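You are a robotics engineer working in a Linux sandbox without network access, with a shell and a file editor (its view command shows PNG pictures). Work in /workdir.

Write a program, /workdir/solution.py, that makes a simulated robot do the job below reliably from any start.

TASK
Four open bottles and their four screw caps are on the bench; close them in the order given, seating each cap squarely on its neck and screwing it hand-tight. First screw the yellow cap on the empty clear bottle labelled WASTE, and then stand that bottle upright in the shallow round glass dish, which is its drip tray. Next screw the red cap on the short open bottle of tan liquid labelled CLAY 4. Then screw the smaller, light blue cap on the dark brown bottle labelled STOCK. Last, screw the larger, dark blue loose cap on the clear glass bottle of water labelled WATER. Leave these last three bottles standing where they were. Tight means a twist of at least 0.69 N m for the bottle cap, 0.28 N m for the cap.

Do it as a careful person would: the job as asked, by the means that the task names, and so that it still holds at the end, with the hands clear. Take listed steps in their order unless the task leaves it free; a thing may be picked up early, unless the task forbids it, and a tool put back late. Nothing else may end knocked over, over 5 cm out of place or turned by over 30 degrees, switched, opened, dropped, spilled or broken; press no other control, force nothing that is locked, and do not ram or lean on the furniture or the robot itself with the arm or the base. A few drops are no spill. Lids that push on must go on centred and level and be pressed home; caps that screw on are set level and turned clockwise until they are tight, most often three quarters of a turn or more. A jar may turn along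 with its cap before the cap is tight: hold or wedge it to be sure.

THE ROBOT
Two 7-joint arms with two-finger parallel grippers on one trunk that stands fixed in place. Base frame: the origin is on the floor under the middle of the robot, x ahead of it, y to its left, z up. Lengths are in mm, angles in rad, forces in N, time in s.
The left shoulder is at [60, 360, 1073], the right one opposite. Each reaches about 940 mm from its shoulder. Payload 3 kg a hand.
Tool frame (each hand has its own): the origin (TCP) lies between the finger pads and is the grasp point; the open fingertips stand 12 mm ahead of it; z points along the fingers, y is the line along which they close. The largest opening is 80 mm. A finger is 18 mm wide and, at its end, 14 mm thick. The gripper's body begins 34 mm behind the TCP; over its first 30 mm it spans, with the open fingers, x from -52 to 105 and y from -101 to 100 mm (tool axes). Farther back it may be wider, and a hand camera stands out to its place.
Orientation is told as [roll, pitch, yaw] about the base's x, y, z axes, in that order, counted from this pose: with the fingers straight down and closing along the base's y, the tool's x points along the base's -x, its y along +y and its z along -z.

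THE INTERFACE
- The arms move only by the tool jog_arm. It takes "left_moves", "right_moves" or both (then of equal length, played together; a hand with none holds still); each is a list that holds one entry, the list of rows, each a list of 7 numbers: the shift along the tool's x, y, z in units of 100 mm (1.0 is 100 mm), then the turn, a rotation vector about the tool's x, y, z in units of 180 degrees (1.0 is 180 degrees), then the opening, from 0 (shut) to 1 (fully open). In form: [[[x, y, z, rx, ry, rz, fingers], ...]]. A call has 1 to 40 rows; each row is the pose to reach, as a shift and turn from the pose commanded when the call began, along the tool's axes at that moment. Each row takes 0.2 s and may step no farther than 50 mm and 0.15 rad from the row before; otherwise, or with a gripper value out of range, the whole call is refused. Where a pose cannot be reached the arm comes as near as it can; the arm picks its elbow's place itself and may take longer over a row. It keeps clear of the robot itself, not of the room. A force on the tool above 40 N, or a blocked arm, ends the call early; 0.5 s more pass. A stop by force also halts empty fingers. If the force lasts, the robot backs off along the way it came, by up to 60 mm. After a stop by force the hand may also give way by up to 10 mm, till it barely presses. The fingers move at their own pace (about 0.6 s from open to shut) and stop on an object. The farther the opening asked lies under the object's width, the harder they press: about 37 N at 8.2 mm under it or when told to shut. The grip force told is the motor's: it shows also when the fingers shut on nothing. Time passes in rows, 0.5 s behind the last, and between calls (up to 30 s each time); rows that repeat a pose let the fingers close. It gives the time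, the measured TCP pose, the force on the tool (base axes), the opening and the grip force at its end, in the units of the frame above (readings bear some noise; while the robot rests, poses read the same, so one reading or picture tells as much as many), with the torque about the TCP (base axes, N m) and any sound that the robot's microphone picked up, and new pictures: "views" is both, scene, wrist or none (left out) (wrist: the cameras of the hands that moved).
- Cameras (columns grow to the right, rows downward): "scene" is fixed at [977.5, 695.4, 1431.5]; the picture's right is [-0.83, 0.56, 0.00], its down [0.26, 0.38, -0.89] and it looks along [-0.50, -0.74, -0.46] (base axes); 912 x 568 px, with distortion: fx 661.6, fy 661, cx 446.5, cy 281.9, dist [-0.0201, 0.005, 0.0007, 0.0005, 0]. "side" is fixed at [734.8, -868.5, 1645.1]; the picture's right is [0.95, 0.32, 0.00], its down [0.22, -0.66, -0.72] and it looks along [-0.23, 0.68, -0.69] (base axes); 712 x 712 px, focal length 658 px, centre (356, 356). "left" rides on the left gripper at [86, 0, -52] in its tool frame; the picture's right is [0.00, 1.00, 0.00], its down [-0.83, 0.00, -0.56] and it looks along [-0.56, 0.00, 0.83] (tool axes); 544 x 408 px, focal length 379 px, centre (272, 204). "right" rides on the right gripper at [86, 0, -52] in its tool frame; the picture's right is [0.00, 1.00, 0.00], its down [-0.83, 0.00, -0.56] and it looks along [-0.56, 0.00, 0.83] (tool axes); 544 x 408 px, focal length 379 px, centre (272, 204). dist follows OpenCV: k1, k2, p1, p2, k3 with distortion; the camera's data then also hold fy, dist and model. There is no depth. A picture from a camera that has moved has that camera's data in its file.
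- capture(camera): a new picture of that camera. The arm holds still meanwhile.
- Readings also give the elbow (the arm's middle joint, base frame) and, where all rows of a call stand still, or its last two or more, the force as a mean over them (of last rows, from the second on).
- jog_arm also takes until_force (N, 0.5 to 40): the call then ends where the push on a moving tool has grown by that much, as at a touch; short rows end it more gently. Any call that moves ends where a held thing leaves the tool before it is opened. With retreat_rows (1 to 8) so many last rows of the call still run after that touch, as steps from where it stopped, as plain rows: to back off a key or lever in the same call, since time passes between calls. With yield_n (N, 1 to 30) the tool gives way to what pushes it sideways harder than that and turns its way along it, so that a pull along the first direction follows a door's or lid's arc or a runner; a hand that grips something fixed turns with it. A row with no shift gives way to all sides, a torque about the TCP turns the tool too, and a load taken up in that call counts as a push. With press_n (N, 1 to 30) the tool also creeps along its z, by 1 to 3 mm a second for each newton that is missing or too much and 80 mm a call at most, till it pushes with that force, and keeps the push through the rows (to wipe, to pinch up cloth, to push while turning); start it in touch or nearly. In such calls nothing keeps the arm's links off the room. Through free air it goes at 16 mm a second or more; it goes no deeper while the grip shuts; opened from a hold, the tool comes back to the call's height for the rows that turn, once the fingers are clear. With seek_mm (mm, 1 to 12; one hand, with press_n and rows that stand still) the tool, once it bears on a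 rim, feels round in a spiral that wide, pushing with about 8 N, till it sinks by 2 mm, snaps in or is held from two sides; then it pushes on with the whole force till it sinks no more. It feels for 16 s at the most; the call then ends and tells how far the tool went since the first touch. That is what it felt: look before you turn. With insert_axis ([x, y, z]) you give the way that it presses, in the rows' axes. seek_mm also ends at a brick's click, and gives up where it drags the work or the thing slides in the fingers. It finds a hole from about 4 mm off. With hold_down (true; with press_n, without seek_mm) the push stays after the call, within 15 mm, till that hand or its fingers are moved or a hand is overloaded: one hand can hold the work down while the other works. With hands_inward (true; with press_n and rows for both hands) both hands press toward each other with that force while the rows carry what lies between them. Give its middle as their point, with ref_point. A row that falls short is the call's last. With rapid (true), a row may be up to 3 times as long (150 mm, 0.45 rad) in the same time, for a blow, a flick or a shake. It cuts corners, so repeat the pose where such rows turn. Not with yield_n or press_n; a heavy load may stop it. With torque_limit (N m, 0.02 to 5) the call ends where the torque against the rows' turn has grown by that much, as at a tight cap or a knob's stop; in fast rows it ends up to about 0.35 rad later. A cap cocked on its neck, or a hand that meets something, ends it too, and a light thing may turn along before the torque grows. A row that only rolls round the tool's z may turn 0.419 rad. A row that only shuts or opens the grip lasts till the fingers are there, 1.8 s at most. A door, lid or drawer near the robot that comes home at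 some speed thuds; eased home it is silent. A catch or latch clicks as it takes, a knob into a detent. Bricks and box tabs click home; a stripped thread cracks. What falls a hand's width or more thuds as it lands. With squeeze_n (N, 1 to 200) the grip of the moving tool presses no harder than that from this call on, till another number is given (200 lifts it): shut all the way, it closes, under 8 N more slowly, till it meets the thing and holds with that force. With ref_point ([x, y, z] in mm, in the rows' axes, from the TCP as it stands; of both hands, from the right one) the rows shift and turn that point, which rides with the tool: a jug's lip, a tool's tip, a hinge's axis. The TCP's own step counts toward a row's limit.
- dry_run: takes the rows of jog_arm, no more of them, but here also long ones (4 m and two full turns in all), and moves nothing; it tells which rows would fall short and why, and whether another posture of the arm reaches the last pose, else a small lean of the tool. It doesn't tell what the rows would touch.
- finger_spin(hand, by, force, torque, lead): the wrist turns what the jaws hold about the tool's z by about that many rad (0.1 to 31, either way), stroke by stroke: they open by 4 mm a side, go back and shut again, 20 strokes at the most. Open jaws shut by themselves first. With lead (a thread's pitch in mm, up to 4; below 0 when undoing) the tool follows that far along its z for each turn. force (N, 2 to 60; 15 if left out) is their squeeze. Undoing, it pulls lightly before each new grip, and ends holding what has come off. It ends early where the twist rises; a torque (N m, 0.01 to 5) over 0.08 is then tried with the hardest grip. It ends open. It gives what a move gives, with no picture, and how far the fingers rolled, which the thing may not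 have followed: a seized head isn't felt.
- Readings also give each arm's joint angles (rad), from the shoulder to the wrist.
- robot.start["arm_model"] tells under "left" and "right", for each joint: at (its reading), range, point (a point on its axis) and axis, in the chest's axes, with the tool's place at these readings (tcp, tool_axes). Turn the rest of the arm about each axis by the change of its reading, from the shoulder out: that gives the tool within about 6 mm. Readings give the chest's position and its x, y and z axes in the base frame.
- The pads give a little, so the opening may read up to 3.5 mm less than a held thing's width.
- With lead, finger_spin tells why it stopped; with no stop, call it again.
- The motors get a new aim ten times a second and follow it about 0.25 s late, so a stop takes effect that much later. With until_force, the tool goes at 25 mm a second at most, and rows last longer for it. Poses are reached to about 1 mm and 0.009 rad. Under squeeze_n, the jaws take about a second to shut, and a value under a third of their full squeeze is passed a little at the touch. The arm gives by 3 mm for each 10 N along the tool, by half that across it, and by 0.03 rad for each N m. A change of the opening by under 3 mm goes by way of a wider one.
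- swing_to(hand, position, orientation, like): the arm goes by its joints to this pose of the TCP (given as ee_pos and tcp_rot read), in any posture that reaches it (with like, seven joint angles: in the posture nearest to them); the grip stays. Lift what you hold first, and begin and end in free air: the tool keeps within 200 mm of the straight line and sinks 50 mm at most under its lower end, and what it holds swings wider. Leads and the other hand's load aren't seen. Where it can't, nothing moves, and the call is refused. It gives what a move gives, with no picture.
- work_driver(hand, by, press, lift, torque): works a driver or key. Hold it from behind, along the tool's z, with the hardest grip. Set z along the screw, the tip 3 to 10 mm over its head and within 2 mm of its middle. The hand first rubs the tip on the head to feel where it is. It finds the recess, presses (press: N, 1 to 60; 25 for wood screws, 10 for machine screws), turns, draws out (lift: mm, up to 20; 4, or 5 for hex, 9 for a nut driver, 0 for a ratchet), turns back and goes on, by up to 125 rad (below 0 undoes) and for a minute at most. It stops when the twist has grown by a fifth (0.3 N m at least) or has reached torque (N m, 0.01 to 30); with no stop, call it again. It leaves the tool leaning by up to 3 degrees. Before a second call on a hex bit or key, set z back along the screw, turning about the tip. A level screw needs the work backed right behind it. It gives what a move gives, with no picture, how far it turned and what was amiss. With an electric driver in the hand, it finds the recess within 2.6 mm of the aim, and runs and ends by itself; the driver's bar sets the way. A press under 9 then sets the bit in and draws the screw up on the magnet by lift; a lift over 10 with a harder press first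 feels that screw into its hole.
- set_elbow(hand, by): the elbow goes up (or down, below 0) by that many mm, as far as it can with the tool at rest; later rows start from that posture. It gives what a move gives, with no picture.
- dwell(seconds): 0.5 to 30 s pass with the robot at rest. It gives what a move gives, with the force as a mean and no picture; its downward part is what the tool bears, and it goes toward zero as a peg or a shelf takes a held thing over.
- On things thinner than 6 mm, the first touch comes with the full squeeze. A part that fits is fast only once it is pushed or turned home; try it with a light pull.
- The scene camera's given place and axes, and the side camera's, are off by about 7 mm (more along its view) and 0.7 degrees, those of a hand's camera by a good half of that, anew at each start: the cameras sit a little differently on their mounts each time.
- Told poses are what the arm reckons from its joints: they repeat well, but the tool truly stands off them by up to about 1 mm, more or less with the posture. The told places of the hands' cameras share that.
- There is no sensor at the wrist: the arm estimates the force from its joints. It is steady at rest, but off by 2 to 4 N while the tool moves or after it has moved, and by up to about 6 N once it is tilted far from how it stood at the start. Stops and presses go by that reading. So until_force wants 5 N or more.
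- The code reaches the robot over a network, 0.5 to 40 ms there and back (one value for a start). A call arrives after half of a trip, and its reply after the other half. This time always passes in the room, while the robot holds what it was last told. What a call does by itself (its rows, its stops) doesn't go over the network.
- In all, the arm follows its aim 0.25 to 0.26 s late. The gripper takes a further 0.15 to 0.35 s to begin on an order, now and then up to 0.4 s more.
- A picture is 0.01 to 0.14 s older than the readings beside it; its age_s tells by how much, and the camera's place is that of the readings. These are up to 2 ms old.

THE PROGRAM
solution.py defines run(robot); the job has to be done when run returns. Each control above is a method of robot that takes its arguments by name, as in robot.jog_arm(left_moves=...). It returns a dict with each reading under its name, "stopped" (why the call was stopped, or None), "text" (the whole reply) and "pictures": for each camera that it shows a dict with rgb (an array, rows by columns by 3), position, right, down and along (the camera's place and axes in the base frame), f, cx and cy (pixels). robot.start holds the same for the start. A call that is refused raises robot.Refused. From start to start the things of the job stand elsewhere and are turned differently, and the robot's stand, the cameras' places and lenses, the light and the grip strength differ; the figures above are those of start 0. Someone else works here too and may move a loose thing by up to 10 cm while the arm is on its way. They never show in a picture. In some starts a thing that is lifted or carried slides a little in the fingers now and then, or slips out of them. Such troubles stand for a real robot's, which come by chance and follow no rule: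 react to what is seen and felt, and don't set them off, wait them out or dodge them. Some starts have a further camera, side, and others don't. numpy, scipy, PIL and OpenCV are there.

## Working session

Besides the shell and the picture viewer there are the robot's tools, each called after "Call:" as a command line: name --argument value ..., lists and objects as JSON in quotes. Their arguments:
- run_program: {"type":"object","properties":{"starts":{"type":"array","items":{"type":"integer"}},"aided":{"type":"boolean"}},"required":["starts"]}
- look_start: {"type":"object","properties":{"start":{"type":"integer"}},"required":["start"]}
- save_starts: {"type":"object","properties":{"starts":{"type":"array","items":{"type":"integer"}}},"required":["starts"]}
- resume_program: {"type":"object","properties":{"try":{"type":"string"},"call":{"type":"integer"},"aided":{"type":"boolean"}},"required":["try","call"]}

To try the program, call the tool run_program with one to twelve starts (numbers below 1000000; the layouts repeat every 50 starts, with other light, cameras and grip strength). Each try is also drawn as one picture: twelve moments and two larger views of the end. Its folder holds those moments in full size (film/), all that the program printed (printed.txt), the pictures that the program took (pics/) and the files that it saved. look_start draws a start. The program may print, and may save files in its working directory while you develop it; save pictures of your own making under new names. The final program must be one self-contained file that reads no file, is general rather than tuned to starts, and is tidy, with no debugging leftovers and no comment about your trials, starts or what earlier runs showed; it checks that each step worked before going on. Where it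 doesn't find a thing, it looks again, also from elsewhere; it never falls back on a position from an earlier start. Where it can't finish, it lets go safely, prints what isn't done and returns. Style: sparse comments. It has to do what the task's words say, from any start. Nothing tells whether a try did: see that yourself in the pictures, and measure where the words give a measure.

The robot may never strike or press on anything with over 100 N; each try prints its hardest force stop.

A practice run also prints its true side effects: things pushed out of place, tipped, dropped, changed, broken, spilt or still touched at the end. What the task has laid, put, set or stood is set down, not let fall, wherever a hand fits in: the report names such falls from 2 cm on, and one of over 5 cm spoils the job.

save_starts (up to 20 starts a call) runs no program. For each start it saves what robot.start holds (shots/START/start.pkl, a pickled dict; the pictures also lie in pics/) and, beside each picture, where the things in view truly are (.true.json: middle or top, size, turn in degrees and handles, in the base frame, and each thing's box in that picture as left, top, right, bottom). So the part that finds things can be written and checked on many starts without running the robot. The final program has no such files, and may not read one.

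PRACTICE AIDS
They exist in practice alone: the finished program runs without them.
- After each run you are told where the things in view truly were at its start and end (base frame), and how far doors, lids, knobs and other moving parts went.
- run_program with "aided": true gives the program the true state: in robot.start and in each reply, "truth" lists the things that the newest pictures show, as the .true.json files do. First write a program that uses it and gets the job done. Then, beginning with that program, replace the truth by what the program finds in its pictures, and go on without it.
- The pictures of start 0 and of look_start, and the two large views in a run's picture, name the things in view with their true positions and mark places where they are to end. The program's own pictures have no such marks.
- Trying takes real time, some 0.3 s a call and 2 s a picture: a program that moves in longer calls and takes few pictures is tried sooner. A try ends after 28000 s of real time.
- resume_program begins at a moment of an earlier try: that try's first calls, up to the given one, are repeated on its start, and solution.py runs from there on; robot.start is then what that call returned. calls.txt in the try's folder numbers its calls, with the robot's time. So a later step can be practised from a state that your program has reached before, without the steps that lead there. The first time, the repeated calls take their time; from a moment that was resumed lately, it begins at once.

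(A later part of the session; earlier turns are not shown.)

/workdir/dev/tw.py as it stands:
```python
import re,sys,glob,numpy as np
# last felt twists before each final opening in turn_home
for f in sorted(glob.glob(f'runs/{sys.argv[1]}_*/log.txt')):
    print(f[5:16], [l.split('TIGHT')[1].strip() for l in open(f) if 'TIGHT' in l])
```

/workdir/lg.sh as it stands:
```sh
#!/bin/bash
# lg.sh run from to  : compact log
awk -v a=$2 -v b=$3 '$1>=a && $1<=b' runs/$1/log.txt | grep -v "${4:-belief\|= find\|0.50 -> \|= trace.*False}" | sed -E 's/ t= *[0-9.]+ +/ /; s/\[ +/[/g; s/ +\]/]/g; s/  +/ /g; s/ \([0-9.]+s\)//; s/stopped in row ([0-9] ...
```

Call:
run_program --starts '[201,202,203,204,208,211,212,213,214,217,219,221]'

```text
start 201: the program ran to its end; ended at 792 s after 395 calls; force stops 0; side effects: none; picture: runs/023_start201/film.png
truly, at the start (base frame, mm): waste bottle middle [613.0, 88.0, 970.0], turned -85.0 degrees; petri dish middle [638.0, -538.0, 907.0], turned 139.0 degrees; sample bottle middle [799.0, 155.0, 957.0], turned -99.0 degrees; lab bottle middle [686.0, -30.0, 968.0], turned -89.0 degrees; water bottle middle [725.0, -191.0, 970.0], turned 92.0 degrees; bottle cap middle [630.0, 230.0, 915.0], turned -90.0 degrees; bottle cap middle [700.0, 310.0, 913.0], turned -90.0 degrees; bottle cap middle [620.0, -230.0, 913.0], turned -90.0 degrees; tube cap middle [939.0, 270.0, 966.0], turned -90.0 degrees; tube cap middle [939.0, 310.0, 966.0], turned -90.0 degrees; cap middle [620.0, -110.0, 913.0], turned -90.0 degrees; sample tube middle [939.0, 270.0, 936.0], turned -90.0 degrees; tube cap middle [939.0, 350.0, 966.0], turned -90.0 degrees; sample tube middle [939.0, 310.0, 936.0], turned -90.0 degrees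; tube stand middle [920.0, 330.0, 915.0], turned -90.0 degrees; tube cap middle [939.0, 390.0, 966.0], turned -90.0 degrees
truly, at the end (base frame, mm): waste bottle middle [637.0, -538.0, 974.0], turned -146.0 degrees; petri dish middle [638.0, -538.0, 907.0], turned 139.0 degrees; sample bottle middle [800.0, 156.0, 957.0], turned -105.0 degrees; lab bottle middle [688.0, -29.0, 968.0], turned -92.0 degrees; water bottle middle [726.0, -191.0, 970.0], turned 89.0 degrees; bottle cap middle [637.0, -538.0, 1034.0], turned -112.0 degrees
truly, parts that move: centrifuge mains switch turns from -12 (shut) to 12 (open) degrees: -12 at the start, -12 to -12 on the way, -12 at the end; top drawer slides from 0 (shut) to 475 (open) mm: 0 at the start, 0 to 0 on the way, 0 at the end
All four bottles are closed.
real 1108 s, cpu 16 s, calls 395, views 65

start 202: the program ran to its end; ended at 852 s after 446 calls; force stops 0; side effects: none; picture: runs/023_start202/film.png
truly, at the start (base frame, mm): waste bottle middle [587.0, 4.0, 970.0], turned 16.0 degrees; petri dish middle [695.0, -542.0, 907.0], turned 50.0 degrees; sample bottle middle [770.0, 150.0, 957.0], turned -90.0 degrees; lab bottle middle [785.0, 52.0, 968.0], turned -178.0 degrees; water bottle middle [701.0, -208.0, 970.0], turned -80.0 degrees; bottle cap middle [620.0, -230.0, 913.0], turned -90.0 degrees; long capillary tube middle [873.0, -396.0, 1072.0]; bottle cap middle [630.0, 230.0, 915.0], turned -90.0 degrees; medium capillary tube middle [900.0, -280.0, 1072.0]; green capillary tube middle [884.0, -343.0, 1037.0]; cap middle [620.0, -110.0, 913.0], turned -90.0 degrees; gas manifold middle [871.0, -265.0, 994.0], turned -90.0 degrees; bottle cap middle [700.0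, 310.0, 913.0], turned -90.0 degrees; vial head middle [897.0, -357.0, 995.0], turned -90.0 degrees; vial head middle [911.0, -297.0, 1000.0], turned -90.0 degrees; vial head middle [886.0, -418.0, 995.0], turned -90.0 degrees
truly, at the end (base frame, mm): waste bottle middle [695.0, -542.0, 974.0], turned -35.0 degrees; petri dish middle [695.0, -542.0, 907.0], turned 50.0 degrees; sample bottle middle [772.0, 151.0, 957.0], turned -97.0 degrees; lab bottle middle [786.0, 45.0, 968.0], turned 179.0 degrees; water bottle middle [699.0, -207.0, 970.0], turned -85.0 degrees
truly, parts that move: centrifuge mains switch turns from -12 (shut) to 12 (open) degrees: -12 at the start, -12 to -12 on the way, -12 at the end; centrifuge stop button slides from 0 (shut) to 3 (open) mm: -0 at the start, -0 to -0 on the way, -0 at the end; top drawer slides from 0 (shut) to 475 (open) mm: 0 at the start, 0 to 0 on the way, 0 at the end
All four bottles are closed.
real 1181 s, cpu 16 s, calls 445, views 65

start 203: the program ran to its end; ended at 770 s after 391 calls; force stops 0; side effects: none; picture: runs/023_start203/film.png
truly, at the start (base frame, mm): waste bottle middle [656.0, 136.0, 970.0], turned -172.0 degrees; petri dish middle [613.0, -544.0, 907.0], turned 124.0 degrees; sample bottle middle [749.0, 102.0, 957.0], turned 3.0 degrees; lab bottle middle [707.0, -15.0, 968.0], turned -173.0 degrees; water bottle middle [727.0, -188.0, 970.0], turned 11.0 degrees; bottle cap middle [620.0, -230.0, 913.0], turned -90.0 degrees; cap middle [620.0, -110.0, 913.0], turned -90.0 degrees; bottle cap middle [630.0, 230.0, 915.0], turned -90.0 degrees; bottle cap middle [700.0, 310.0, 913.0], turned -90.0 degrees; medium capillary tube middle [900.0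, -280.0, 1072.0]
truly, at the end (base frame, mm): waste bottle middle [611.0, -544.0, 974.0], turned 116.0 degrees; petri dish middle [613.0, -544.0, 907.0], turned 124.0 degrees; sample bottle middle [748.0, 102.0, 957.0], turned -2.0 degrees; lab bottle middle [705.0, -16.0, 968.0], turned -174.0 degrees; water bottle middle [725.0, -186.0, 970.0], turned 10.0 degrees; bottle cap middle [611.0, -544.0, 1034.0], turned -118.0 degrees
truly, parts that move: centrifuge mains switch turns from -12 (shut) to 12 (open) degrees: -12 at the start, -12 to -12 on the way, -12 at the end; top drawer slides from 0 (shut) to 475 (open) mm: 0 at the start, 0 to 0 on the way, 0 at the end
All four bottles are closed.
real 1084 s, cpu 16 s, calls 391, views 63

start 204: the program ran to its end; ended at 822 s after 421 calls; force stops 0; side effects: none; picture: runs/023_start204/film.png
truly, at the start (base frame, mm): waste bottle middle [658.0, 177.0, 970.0], turned 102.0 degrees; petri dish middle [624.0, -310.0, 907.0], turned -105.0 degrees; sample bottle middle [787.0, 195.0, 957.0], turned 119.0 degrees; lab bottle middle [740.0, 15.0, 968.0], turned 27.0 degrees; water bottle middle [753.0, -89.0, 970.0], turned -100.0 degrees; bottle cap middle [630.0, 280.0, 915.0], turned -90.0 degrees; cap middle [620.0, -60.0, 913.0], turned -90.0 degrees; bottle cap middle [620.0, -180.0, 913.0], turned -90.0 degrees; bottle cap middle [700.0, 360.0, 913.0], turned -90.0 degrees; medium capillary tube middle [900.0, -230.0, 1072.0]; tube cap middle [939.0, 320.0, 966.0], turned -90.0 degrees; tube cap middle [939.0, 360.0, 966.0], turned -90.0 degrees; gas manifold middle [871.0, -215.0, 994.0], turned -90.0 degrees
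truly, at the end (base frame, mm): waste bottle middle [629.0, -310.0, 974.0], turned 57.0 degrees; petri dish middle [624.0, -310.0, 907.0], turned -105.0 degrees; sample bottle middle [788.0, 195.0, 957.0], turned 114.0 degrees; lab bottle middle [741.0, 16.0, 968.0], turned 25.0 degrees; water bottle middle [752.0, -91.0, 970.0], turned -100.0 degrees
truly, parts that move: centrifuge mains switch turns from -12 (shut) to 12 (open) degrees: -12 at the start, -12 to -12 on the way, -12 at the end; top drawer slides from 0 (shut) to 475 (open) mm: 0 at the start, 0 to 0 on the way, 0 at the end
All four bottles are closed.
real 1138 s, cpu 15 s, calls 421, views 64

start 208: the program ran to its end; ended at 781 s after 390 calls; force stops 0; side effects: none; picture: runs/023_start208/film.png
truly, at the start (base frame, mm): waste bottle middle [590.0, 120.0, 970.0], turned -8.0 degrees; petri dish middle [616.0, -516.0, 907.0], turned 105.0 degrees; sample bottle middle [720.0, 200.0, 957.0], turned -90.0 degrees; lab bottle middle [720.0, 86.0, 968.0], turned 72.0 degrees; water bottle middle [718.0, -22.0, 970.0], turned 101.0 degrees; medium capillary tube middle [850.0, -229.0, 1072.0]; bottle cap middle [570.0, -180.0, 913.0], turned -90.0 degrees; long capillary tube middle [823.0, -346.0, 1072.0]; green capillary tube middle [834.0, -293.0, 1037.0]; gas manifold middle [822.0, -215.0, 994.0], turned -90.0 degrees; cap middle [570.0, -60.0, 913.0], turned -90.0 degrees; vial head middle [861.0, -246.0, 1000.0], turned -90.0 degrees; vial head middle [869.0, -183.0, 998.0], turned -90.0 degrees; vial head middle [847.0, -307.0, 995.0], turned -90.0 degrees; vial head middle [837.0, -368.0, 995.0], turned -90.0 degrees; glass vial middle [859.0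, -246.0, 958.0], turned -90.0 degrees
truly, at the end (base frame, mm): waste bottle middle [616.0, -517.0, 974.0], turned -72.0 degrees; petri dish middle [616.0, -516.0, 907.0], turned 105.0 degrees; sample bottle middle [720.0, 200.0, 957.0], turned -101.0 degrees; lab bottle middle [718.0, 85.0, 968.0], turned 71.0 degrees; water bottle middle [718.0, -23.0, 970.0], turned 102.0 degrees; bottle cap middle [616.0, -517.0, 1034.0], turned -119.0 degrees
truly, parts that move: centrifuge mains switch turns from -12 (shut) to 12 (open) degrees: -12 at the start, -12 to -12 on the way, -12 at the end; top drawer slides from 0 (shut) to 475 (open) mm: 0 at the start, 0 to 0 on the way, 0 at the end
All four bottles are closed.
real 1116 s, cpu 16 s, calls 390, views 61

start 211: the program ran to its end; ended at 774 s after 395 calls; force stops 0; side effects: none; picture: runs/023_start211/film.png
truly, at the start (base frame, mm): waste bottle middle [594.0, 126.0, 970.0], turned 69.0 degrees; petri dish middle [608.0, -504.0, 907.0], turned 88.0 degrees; sample bottle middle [710.0, 134.0, 957.0], turned -29.0 degrees; lab bottle middle [721.0, -110.0, 968.0], turned 63.0 degrees; water bottle middle [709.0, -303.0, 970.0], turned 46.0 degrees; bottle cap middle [630.0, 230.0, 915.0], turned -90.0 degrees; bottle cap middle [620.0, -230.0, 913.0], turned -90.0 degrees; bottle cap middle [700.0, 310.0, 913.0], turned -90.0 degrees; cap middle [620.0, -110.0, 913.0], turned -90.0 degrees
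truly, at the end (base frame, mm): waste bottle middle [608.0, -505.0, 974.0], turned 8.0 degrees; petri dish middle [608.0, -504.0, 907.0], turned 88.0 degrees; sample bottle middle [709.0, 134.0, 957.0], turned -32.0 degrees; lab bottle middle [719.0, -112.0, 968.0], turned 59.0 degrees; water bottle middle [709.0, -303.0, 970.0], turned 46.0 degrees; bottle cap middle [608.0, -505.0, 1034.0], turned -110.0 degrees
truly, parts that move: centrifuge mains switch turns from -12 (shut) to 12 (open) degrees: -12 at the start, -12 to -12 on the way, -12 at the end; centrifuge lid turns from 0 (shut) to 100 (open) degrees: -0 at the start, -0 to -0 on the way, -0 at the end
All four bottles are closed.
real 1149 s, cpu 15 s, calls 395, views 63

start 212: the program ran to its end; ended at 725 s after 366 calls; force stops 0; side effects: none; picture: runs/023_start212/film.png
truly, at the start (base frame, mm): waste bottle middle [662.0, -27.0, 970.0], turned 10.0 degrees; petri dish middle [640.0, -486.0, 907.0], turned 157.0 degrees; sample bottle middle [584.0, 157.0, 957.0], turned 107.0 degrees; lab bottle middle [726.0, 79.0, 968.0], turned 17.0 degrees; water bottle middle [699.0, -190.0, 970.0], turned -56.0 degrees; bottle cap middle [570.0, -180.0, 913.0], turned -90.0 degrees; cap middle [570.0, -60.0, 913.0], turned -90.0 degrees; bottle cap middle [580.0, 280.0, 915.0], turned -90.0 degrees; medium capillary tube middle [850.0, -230.0, 1072.0]; long capillary tube middle [823.0, -346.0, 1072.0]; green capillary tube middle [834.0, -293.0, 1037.0]; gas manifold middle [821.0, -215.0, 994.0], turned -90.0 degrees; vial head middle [861.0, -247.0, 1000.0], turned -90.0 degrees; bottle cap middle [650.0, 360.0, 913.0], turned -90.0 degrees; vial head middle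 [869.0, -183.0, 998.0], turned -90.0 degrees; vial head middle [847.0, -307.0, 995.0], turned -90.0 degrees
truly, at the end (base frame, mm): waste bottle middle [640.0, -486.0, 974.0], turned -43.0 degrees; petri dish middle [640.0, -486.0, 907.0], turned 157.0 degrees; sample bottle middle [583.0, 158.0, 957.0], turned 104.0 degrees; lab bottle middle [725.0, 81.0, 968.0], turned 16.0 degrees; water bottle middle [699.0, -189.0, 970.0], turned -60.0 degrees; bottle cap middle [640.0, -486.0, 1034.0], turned -116.0 degrees; bottle cap middle [583.0, 158.0, 1001.0], turned -16.0 degrees
truly, parts that move: centrifuge mains switch turns from -12 (shut) to 12 (open) degrees: -12 at the start, -12 to -12 on the way, -12 at the end; top drawer slides from 0 (shut) to 475 (open) mm: 0 at the start, 0 to 0 on the way, 0 at the end
All four bottles are closed.
real 1043 s, cpu 14 s, calls 366, views 53

start 213: the program ran to its end; ended at 862 s after 443 calls; force stops 0; side effects: none; picture: runs/023_start213/film.png
truly, at the start (base frame, mm): waste bottle middle [654.0, 85.0, 970.0], turned 113.0 degrees; petri dish middle [677.0, -427.0, 907.0], turned -97.0 degrees; sample bottle middle [770.0, 100.0, 957.0], turned -90.0 degrees; lab bottle middle [784.0, -8.0, 968.0], turned 98.0 degrees; water bottle middle [739.0, -242.0, 970.0], turned -8.0 degrees; bottle cap middle [630.0, 180.0, 915.0], turned -90.0 degrees; bottle cap middle [700.0, 260.0, 913.0], turned -90.0 degrees; bottle cap middle [620.0, -280.0, 913.0], turned -90.0 degrees; cap middle [620.0, -160.0, 913.0], turned -90.0 degrees; medium capillary tube middle [900.0, -329.0, 1072.0]; long capillary tube middle [873.0, -446.0, 1072.0]; green capillary tube middle [884.0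, -393.0, 1037.0]; gas manifold middle [872.0, -315.0, 994.0], turned -90.0 degrees; vial head middle [911.0, -346.0, 1000.0], turned -90.0 degrees; vial head middle [919.0, -283.0, 998.0], turned -90.0 degrees; vial head middle [897.0, -407.0, 995.0], turned -90.0 degrees
truly, at the end (base frame, mm): waste bottle middle [676.0, -426.0, 974.0], turned 61.0 degrees; petri dish middle [677.0, -427.0, 907.0], turned -97.0 degrees; sample bottle middle [770.0, 102.0, 957.0], turned -94.0 degrees; lab bottle middle [783.0, -7.0, 968.0], turned 97.0 degrees; water bottle middle [740.0, -242.0, 970.0], turned -9.0 degrees
truly, parts that move: centrifuge mains switch turns from -12 (shut) to 12 (open) degrees: -12 at the start, -12 to -12 on the way, -12 at the end; centrifuge stop button slides from 0 (shut) to 3 (open) mm: -0 at the start, -0 to -0 on the way, -0 at the end; top drawer slides from 0 (shut) to 475 (open) mm: 0 at the start, 0 to 0 on the way, 0 at the end
All four bottles are closed.
real 1237 s, cpu 18 s, calls 443, views 64

start 214: the program ran to its end; ended at 995 s after 512 calls; force stops 0; side effects: none; picture: runs/023_start214/film.png
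truly, at the start (base frame, mm): waste bottle middle [755.0, -9.0, 970.0], turned -65.0 degrees; petri dish middle [694.0, -577.0, 907.0], turned -59.0 degrees; sample bottle middle [755.0, 105.0, 957.0], turned -126.0 degrees; lab bottle middle [599.0, -71.0, 968.0], turned -76.0 degrees; water bottle middle [747.0, -361.0, 970.0], turned 131.0 degrees; bottle cap middle [630.0, 180.0, 915.0], turned -90.0 degrees; bottle cap middle [700.0, 260.0, 913.0], turned -90.0 degrees; bottle cap middle [620.0, -280.0, 913.0], turned -90.0 degrees; tube cap middle [939.0, 220.0, 966.0], turned -90.0 degrees; cap middle [620.0, -160.0, 913.0], turned -90.0 degrees; tube cap middle [939.0, 260.0, 966.0], turned -90.0 degrees; sample tube middle [939.0, 220.0, 936.0], turned -90.0 degrees; tube cap middle [939.0, 300.0, 966.0], turned -90.0 degrees; sample tube middle [939.0, 260.0, 936.0], turned -90.0 degrees; tube stand middle [920.0, 280.0, 915.0], turned -90.0 degrees; tube cap middle [939.0, 340.0, 966.0], turned -90.0 degrees
truly, at the end (base frame, mm): waste bottle middle [694.0, -578.0, 974.0], turned -124.0 degrees; petri dish middle [694.0, -577.0, 907.0], turned -59.0 degrees; sample bottle middle [755.0, 106.0, 957.0], turned -136.0 degrees; lab bottle middle [596.0, -70.0, 968.0], turned -76.0 degrees; water bottle middle [747.0, -361.0, 970.0], turned 130.0 degrees
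truly, parts that move: centrifuge mains switch turns from -12 (shut) to 12 (open) degrees: -12 at the start, -12 to -12 on the way, -12 at the end; centrifuge stop button slides from 0 (shut) to 3 (open) mm: -0 at the start, -0 to -0 on the way, -0 at the end; centrifuge start button slides from 0 (shut) to 3 (open) mm: -0 at the start, -0 to -0 on the way, -0 at the end; centrifuge lid turns from 0 (shut) to 100 (open) degrees: -0 at the start, -0 to -0 on the way, -0 at the end; top drawer slides from 0 (shut) to 475 (open) mm: 0 at the start, 0 to 0 on the way, 0 at the end
!! 155 lift the WASTE bottle did not come along with the hand
!! 195 hover the red cap slipped out of the fingers
All four bottles are closed.
real 1282 s, cpu 24 s, calls 512, views 91

start 217: the program ran to its end; ended at 814 s after 419 calls; force stops 0; side effects: none; picture: runs/023_start217/film.png
truly, at the start (base frame, mm): waste bottle middle [666.0, 52.0, 970.0], turned 131.0 degrees; petri dish middle [698.0, -309.0, 907.0], turned -36.0 degrees; sample bottle middle [607.0, 158.0, 957.0], turned 168.0 degrees; lab bottle middle [771.0, 50.0, 968.0], turned -175.0 degrees; water bottle middle [737.0, -83.0, 970.0], turned -21.0 degrees; bottle cap middle [620.0, -180.0, 913.0], turned -90.0 degrees; bottle cap middle [630.0, 280.0, 915.0], turned -90.0 degrees; bottle cap middle [700.0, 360.0, 913.0], turned -90.0 degrees; cap middle [620.0, -60.0, 913.0], turned -90.0 degrees; centrifuge mains switch middle [796.0, 585.0, 941.0], turned to -12.0 degrees (shut -12.0, open 12.0); tube cap middle [939.0, 320.0, 966.0], turned -90.0 degrees; tube cap middle [939.0, 360.0, 966.0], turned -90.0 degrees; medium capillary tube middle [900.0, -230.0, 1072.0]; long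 capillary tube middle [873.0, -346.0, 1072.0]; tube cap middle [939.0, 400.0, 966.0], turned -90.0 degrees; green capillary tube middle [884.0, -293.0, 1037.0]
truly, at the end (base frame, mm): waste bottle middle [697.0, -309.0, 974.0], turned 98.0 degrees; petri dish middle [698.0, -309.0, 907.0], turned -36.0 degrees; sample bottle middle [608.0, 159.0, 957.0], turned 145.0 degrees; lab bottle middle [769.0, 50.0, 968.0], turned -178.0 degrees; water bottle middle [737.0, -83.0, 970.0], turned -24.0 degrees
truly, parts that move: centrifuge mains switch turns from -12 (shut) to 12 (open) degrees: -12 at the start, -12 to -12 on the way, -12 at the end; centrifuge stop button slides from 0 (shut) to 3 (open) mm: -0 at the start, -0 to -0 on the way, -0 at the end; top drawer slides from 0 (shut) to 475 (open) mm: 0 at the start, 0 to 0 on the way, 0 at the end
All four bottles are closed.
real 1177 s, cpu 16 s, calls 419, views 64

start 219: the program ran to its end; ended at 866 s after 442 calls; force stops 0; side effects: none; picture: runs/023_start219/film.png
truly, at the start (base frame, mm): waste bottle middle [599.0, 77.0, 970.0], turned 30.0 degrees; petri dish middle [707.0, -427.0, 907.0], turned 74.0 degrees; sample bottle middle [736.0, 47.0, 957.0], turned -170.0 degrees; lab bottle middle [725.0, -84.0, 968.0], turned 113.0 degrees; water bottle middle [747.0, -294.0, 970.0], turned -23.0 degrees; cap middle [620.0, -160.0, 913.0], turned -90.0 degrees; bottle cap middle [620.0, -280.0, 913.0], turned -90.0 degrees; bottle cap middle [630.0, 180.0, 915.0], turned -90.0 degrees; bottle cap middle [700.0, 260.0, 913.0], turned -90.0 degrees; medium capillary tube middle [900.0, -330.0, 1072.0]
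truly, at the end (base frame, mm): waste bottle middle [705.0, -428.0, 974.0], turned -23.0 degrees; petri dish middle [707.0, -427.0, 907.0], turned 74.0 degrees; sample bottle middle [737.0, 46.0, 957.0], turned -175.0 degrees; lab bottle middle [724.0, -84.0, 968.0], turned 112.0 degrees; water bottle middle [746.0, -294.0, 970.0], turned -23.0 degrees
truly, parts that move: centrifuge mains switch turns from -12 (shut) to 12 (open) degrees: -12 at the start, -12 to -12 on the way, -12 at the end; centrifuge stop button slides from 0 (shut) to 3 (open) mm: -0 at the start, -0 to -0 on the way, -0 at the end
All four bottles are closed.
real 1227 s, cpu 19 s, calls 442, views 71

start 221: the program ran to its end; ended at 777 s after 396 calls; force stops 0; side effects: none; picture: runs/023_start221/film.png
truly, at the start (base frame, mm): waste bottle middle [654.0, 15.0, 970.0], turned -178.0 degrees; petri dish middle [749.0, -395.0, 907.0], turned -107.0 degrees; sample bottle middle [659.0, 132.0, 957.0], turned 20.0 degrees; lab bottle middle [709.0, -130.0, 968.0], turned 179.0 degrees; water bottle middle [716.0, -259.0, 970.0], turned -163.0 degrees; bottle cap middle [620.0, -230.0, 913.0], turned -90.0 degrees; bottle cap middle [630.0, 230.0, 915.0], turned -90.0 degrees; cap middle [620.0, -110.0, 913.0], turned -90.0 degrees; bottle cap middle [700.0, 310.0, 913.0], turned -90.0 degrees
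truly, at the end (base frame, mm): waste bottle middle [748.0, -395.0, 974.0], turned 135.0 degrees; petri dish middle [749.0, -395.0, 907.0], turned -107.0 degrees; sample bottle middle [659.0, 131.0, 957.0], turned 16.0 degrees; lab bottle middle [706.0, -130.0, 968.0], turned 177.0 degrees; water bottle middle [716.0, -258.0, 970.0], turned -165.0 degrees
truly, parts that move: centrifuge mains switch turns from -12 (shut) to 12 (open) degrees: -12 at the start, -12 to -12 on the way, -12 at the end; top drawer slides from 0 (shut) to 475 (open) mm: 0 at the start, 0 to 0 on the way, 0 at the end
All four bottles are closed.
real 1082 s, cpu 16 s, calls 396, views 64
```

```bash
cd /workdir && python3 dev/tw.py 023; W=170 ./lg.sh 023_start214 150 158; f=runs/023_start217/log.txt; grep -n ">> \(start_thread\|carry\|tighten\|seat\|take_hold\|turn_home\).*CLAY" $f | cut -c1-150;  python3 dev/lv.py 3 023_start214:150,151,155
```

```text
023_start20 ['[0.55 0.6  0.9  1.12]', '[0.7  0.6  1.02 1.08]', '[0.45 0.44 0.53 0.5 ]', '[0.74 0.72 0.91 1.1 ]']
023_start20 ['[0.6  0.57 0.94 1.6 ]', '[0.5  0.7  0.57 1.09]', '[0.54 0.47 0.45 0.77]', '[0.69 1.02 0.91 1.07]']
023_start20 ['[0.49 0.72 0.84 1.18]', '[0.63 0.65 0.46 1.1 ]', '[0.49 0.42 0.45 0.97]', '[0.56 0.71 0.77 1.09]']
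023_start20 ['[0.5  0.47 0.66 1.1 ]', '[0.51 0.5  0.84 1.17]', '[0.4  0.44 0.5  0.57]', '[0.63 0.76 1.05 1.11]']
023_start20 ['[0.69 0.96 0.9  1.26]', '[0.3  0.5  0.64 1.12]', '[0.41 0.46 0.39 0.7 ]', '[0.63 0.93 1.   1.16]']
023_start21 ['[0.55 0.56 1.03 1.18]', '[-0.15  0.49  0.92  1.27]', '[0.4  0.43 0.34 0.77]', '[0.49 0.5  0.53 1.11]']
023_start21 ['[0.4  0.34 0.75 1.25]', '[0.52 0.43 1.07 1.23]', '[0.33 0.44 0.33 0.78]', '[0.79 0.95 0.95 1.05]']
023_start21 ['[0.9  0.73 1.03 1.29]', '[0.51 0.72 1.09 0.94]', '[0.38 0.46 0.44 1.24]', '[0.82 0.82 1.01 1.07]']
023_start21 ['[0.6  0.55 0.9  1.26]', '[0.66 0.6  0.57 1.09]', '[0.47 0.53 0.49 0.48]', '[0.74 0.9  0.9  1.11]']
023_start21 ['[0.5  0.53 0.56 1.31]', '[0.4  0.67 0.95 1.05]', '[-0.27  0.41  0.44  0.78]', '[0.61 0.9  0.94 1.02]']
023_start21 ['[0.5  0.51 1.03 1.15]', '[0.39 0.67 0.68 1.12]', '[0.4  0.45 0.53 0.53]', '[0.36 0.57 0.96 1.  ]']
023_start22 ['[0.92 0.89 0.84 0.85]', '[1.08 0.74 0.91 1.31]', '[0.42 0.53 0.4  0.77]', '[0.82 0.92 0.83 1.08]']
150 r 1 p=[659.7 52. 1035.9] r=[0. 0. 34.5] F=[-0.4 1.1 -1.] M=[-0.19 -0.02 0.06] w=56.0 g=26.8 q3=0.5
151 r 3 p=[659.5 52. 1052.5] r=[0. 0.1 34.5] F=[0.2 1.8 -0.7] M=[-0.29 0. 0.] w=55.2 g=26.7 q3=0.5
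152 r 2 view p=[659.5 52. 1052.6] r=[0. 0.1 34.5] F=[0.1 1.9 -0.8] M=[-0.35 -0.05 -0.02] w=55.2 g=26.6 q3=0.5
152 = best_level WASTE bottle@[659.57 52.05]^0.0 [0. 5.57 11.13 16.7] view152 -> (WASTE bottle@[659.44 51.33]^0.0, 0.76) 
152 = left_behind WASTE bottle@[659.57 52.05]^16.7 0.00 view152 -> True 
153 r 13 uf6.0 p=[660.2 52. 1050.3] r=[0.1 0. 34.5] F=[0.2 1.4 0.] M=[-0.21 -0.04 -0.08] w=55.2 g=27.0 q3=0.5 ['TOUCH 5]
153 >> let_go right
154 r 1 p=[660.2 52. 1050.3] r=[0. 0. 34.5] F=[0. 1.7 0.] M=[-0.27 -0.07 -0.06] w=72.2 g=0.0 q3=0.5
155 r 2 p=[659.2 52.6 1085.2] r=[0.1 0. 34.5] F=[-0.1 1.7 -0.2] M=[-0.21 -0.03 0.05] w=72.2 g=0.0 q3=0.5
155 !! TROUBLE lift Trouble('the WASTE bottle did not come along with the hand')
155 >> recover 
155 >> let_go left
155 >> let_go right
156 r 21 p=[371.7 -653.6 1290.5] r=[0.3 -0.2 -43.3] F=[-0.8 1. -1.1] M=[-0.23 0. 0.16] w=72.2 g=0.0 q3=-0.1
157 r 1 p=[373. -654.6 1291.7] r=[-0.4 0.1 -43.2] F=[-2.1 1. -1.4] M=[-0.15 -0.29 0.08] w=72.2 g=0.1 q3=-0.1
157 >> stand_in_dish WASTE bottle@[660.34 52.43]^0.0 dish@[693.16 -576.44]^0.0
157 >> review [660.34 52.43]
157 >> overlook [660.34 52.43] 0
158 l 10 p=[539. 113.8 1290.6] r=[-0.1 7. -27.3] F=[1.1 -0.5 -0.4] M=[-0.02 -0.04 -0.05] w=71.7 g=0.0 q3=0.5
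277:147 t= 295.7 >> seat Stroke(left tilt 0 40..-220) red cap@[629.8  280.69]^0.0 CLAY 4 bottle@[606.88 158.31]^0.0
287:153 t= 307.3 >> start_thread Stroke(left tilt 0 40..-220) CLAY 4 bottle@[606.78 158.42]^0.0
297:161 t= 318.8 >> tighten CLAY 4 bottle@[606.78 158.42]^0.0 0.69
308:163 t= 323.1 >> take_hold CLAY 4 bottle@[605.62 159.83]^0.0 Hold(right az -16 h 58.0 so 58 q [ 1.09  0.8  -0.11  1.55 -1.71  1.33 -0.76])
319:172 t= 345.5 >> turn_home CLAY 4 bottle@[605.76 160.32]^0.0 right Stroke(left tilt 10 30..-70) 0.69Traceback (most recent call last):
  File "/workdir/dev/lv.py", line 36, in <module>
    c=int(sys.argv[1]);mont.mont(ims,'v/m.png',c,min(1088,1500//c))
                       ~~~~~~~~~^^^^^^^^^^^^^^^^^^^^^^^^^^^^^^^^^^^
  File "/workdir/mont.py", line 5, in mont
    H=max(i.shape[0] for i in ims);W=max(i.shape[1] for i in ims)
ValueError: max() iterable argument is empty
```

```bash
cd /workdir && W=150 ./lg.sh 023_start214 138 151 | grep -v "^... [lr] [0-9]* p"; grep ">> \(start_thread\|carry\|tighten\|seat\|take_hold\|turn_home\).*WASTE" runs/023_start214/log.txt | cut -c1-170;  W=150 ./lg.sh 023_start214 160 170; python3 dev/lv.py 3 023_start214:148,152,162,163,164,165,166,167
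```

```text
139 l 2 view p=[541.9 112.6 1289.9] r=[0. 6.8 -27.3] F=[0.9 -0.9 -0.8] M=[0.16 -0.05 0.02] w=71.7 g=0.1 q3=0.5
139 >> review [693.42 -576.09] [660.53 51.45] [676.98 -262.32]
139 >> overlook [675.96 55.42] 0
141 l 2 view p=[555.9 114.8 1289.6] r=[0. 6.8 -26.3] F=[2. -1.2 -0.1] M=[0.16 0.17 0.14] w=71.7 g=0.1 q3=0.5
141 >> overlook [684.01 -259.85] 0
145 r 2 view p=[550.9 -282. 1289.1] r=[0.1 6.9 9.2] F=[-1.3 1.4 -0.9] M=[-0.17 -0.09 0.01] w=80.0 g=0.0 q3=0.3
145 >> route_to WASTE bottle@[660.26 51.43]^0.0 [693.16 -576.44] () dish@[693.16 -576.44]^0.0
145 = route WASTE bottle@[660.26 51.43]^0.0 [693.16 -576.44] (left, right) 37.00 -> Route(right tilt 0 off -0 lift 37.0 [660.26 51.43]->[693.16 -576.4
145 >> carry WASTE bottle@[660.26 51.43]^0.0 Route(right tilt 0 off -0 lift 37.0 [660.26 51.43]->[693.16 -576.44] n64) dish@[693.16 -576.44]^0.0
145 >> lift WASTE bottle@[660.26 51.43]^0.0 Route(right tilt 0 off -0 lift 37.0 [660.26 51.43]->[693.16 -576.44] n64)
145 >> grasp right WASTE bottle@[660.26 51.43]^0.0 0.60 0.00
145 >> hover right WASTE bottle@[660.26 51.43]^0.0 0.60 0.00
147 r 2 view p=[659.1 50.2 1097.4] r=[0.1 0.1 34.5] F=[-0.3 1.6 -0.7] M=[-0.21 -0.1 0.11] w=80.0 g=0.1 q3=0.6
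147 = confirm WASTE bottle@[660.26 51.43]^0.0 view147 -> True WASTE bottle@[659.91 52.32]^0.0
147 >> grip right WASTE bottle@[659.91 52.32]^0.0 [659.91 52.32 1036.]
148 r 2 uf9 p=[659.2 51.1 1034.8] r=[0.1 0.1 34.5] F=[-0.2 1. -0.5] M=[-0.14 -0.13 0.05] w=72.0 g=0.1 q3=0.5
149 r 1 uf9 p=[659.8 52. 1036.] r=[0.1 0.1 34.5] F=[-0.5 1. -1.2] M=[-0.13 -0.04 0.02] w=72.0 g=0.0 q3=0.5
 48 t= 100.4 >> seat Stroke(left tilt -10 22..-78) yellow cap@[699.19 259.64]^0.0 WASTE bottle@[753.81  -8.88]^0.0
 57 t= 115.3 >> start_thread Stroke(left tilt -10 22..-78) WASTE bottle@[754.04  -8.6 ]^0.0
 65 t= 126.2 >> tighten WASTE bottle@[754.04  -8.6 ]^0.0 0.69
 72 t= 139.1 >> carry WASTE bottle@[753.5   -7.72]^0.0 Route(left tilt -10 off 0 lift 17.0 [753.5   -7.72]->[660.  50.] n10)
 89 t= 169.0 >> take_hold WASTE bottle@[660.26  50.9 ]^0.0 Hold(right az -26 h 68.0 so 58 q [ 0.62  0.73  0.31  1.69 -1.91  1.53 -0.76])
 97 t= 189.8 >> turn_home WASTE bottle@[660.42  51.24]^0.0 right Stroke(left tilt 0 23..-67) 0.69
145 t= 281.2 >> carry WASTE bottle@[660.26  51.43]^0.0 Route(right tilt 0 off -0 lift 37.0 [660.26  51.43]->[ 693.16 -576.44] n64) dish@[ 693.16 -576.44]^0.0
165 t= 316.0 >> carry WASTE bottle@[660.44  49.66]^0.0 Route(right tilt 0 off -0 lift 37.0 [660.44  49.66]->[ 693.1 -576.4] n64) dish@[ 693.1 -576.4]^0.0
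160 l 1 p=[554.2 113.6 1291.7] r=[-0.3 6.9 -26.7] F=[-0.2 -0.7 -1.7] M=[0.08 -0.16 0.08] w=71.7 g=0.0 q3=0.5
161 l 1 p=[555.6 115.5 1288.8] r=[0.2 6.9 -26.1] F=[0.8 -0.9 -1.1] M=[0.14 -0.12 0.14] w=71.7 g=0.2 q3=0.5
162 l 2 view p=[555.5 115.4 1288.9] r=[0.2 6.9 -26.2] F=[0.7 -0.8 -0.9] M=[0.14 -0.1 0.14] w=71.7 g=0.0 q3=0.5
162 >> overlook [684.38 -259.64] 0
163 l 10 p=[464.3 505.9 1289.6] r=[-0.1 -0.2 19.9] F=[-0.6 -0.5 0.] M=[0.09 -0.18 0.03] w=71.7 g=0.0 q3=0.1
164 r 10 p=[551.5 -282.2 1288.8] r=[-0.3 7.1 9.1] F=[-1. 0.9 -0.7] M=[-0.25 0.01 0.02] w=72.2 g=0.0 q3=0.4
165 r 2 view p=[551.4 -280.4 1288.6] r=[-0.3 7.1 9.1] F=[-1.2 0.6 -0.6] M=[-0.15 -0.1 0.01] w=72.2 g=0.0 q3=0.4
165 >> route_to WASTE bottle@[660.44 49.66]^0.0 [693.1 -576.4] () dish@[693.1 -576.4]^0.0
165 = route WASTE bottle@[660.44 49.66]^0.0 [693.1 -576.4] (left, right) 37.00 -> Route(right tilt 0 off -0 lift 37.0 [660.44 49.66]->[693.1 -576.4] n
165 >> carry WASTE bottle@[660.44 49.66]^0.0 Route(right tilt 0 off -0 lift 37.0 [660.44 49.66]->[693.1 -576.4] n64) dish@[693.1 -576.4]^0.0
165 >> lift WASTE bottle@[660.44 49.66]^0.0 Route(right tilt 0 off -0 lift 37.0 [660.44 49.66]->[693.1 -576.4] n64)
165 >> grasp right WASTE bottle@[660.44 49.66]^0.0 0.60 0.00
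165 >> hover right WASTE bottle@[660.44 49.66]^0.0 0.60 0.00
166 r 10 p=[659.3 50.2 1096.] r=[-0.3 0.3 34.2] F=[-1. 2.2 -0.2] M=[-0.27 -0.16 0.04] w=72.2 g=0.0 q3=0.6
167 r 1 p=[660.6 48.6 1097.2] r=[0.4 0. 34.6] F=[-0.2 1.5 -0.2] M=[-0.25 -0.02 0.05] w=72.2 g=0.0 q3=0.6
168 r 2 view p=[660.6 48.6 1097.] r=[0.3 0.1 34.6] F=[-0.5 1.9 -0.7] M=[-0.32 0.06 0.04] w=72.2 g=0.1 q3=0.6
168 = confirm WASTE bottle@[660.44 49.66]^0.0 view168 -> True WASTE bottle@[659.73 50.53]^0.0
168 >> grip right WASTE bottle@[659.73 50.53]^0.0 [659.73 50.53 1036.]
169 r 2 uf9 p=[659.6 49.7 1034.7] r=[0.3 0.1 34.5] F=[-0.5 1.4 -1.1] M=[-0.29 -0.03 0.2] w=72.2 g=0.1 q3=0.5
170 r 1 p=[659.6 49.8 1034.9] r=[0.3 0.1 34.5] F=[-0.8 1.4 -1.] M=[-0.34 -0.1 0.17] w=55.9 g=26.5 q3=0.5
```

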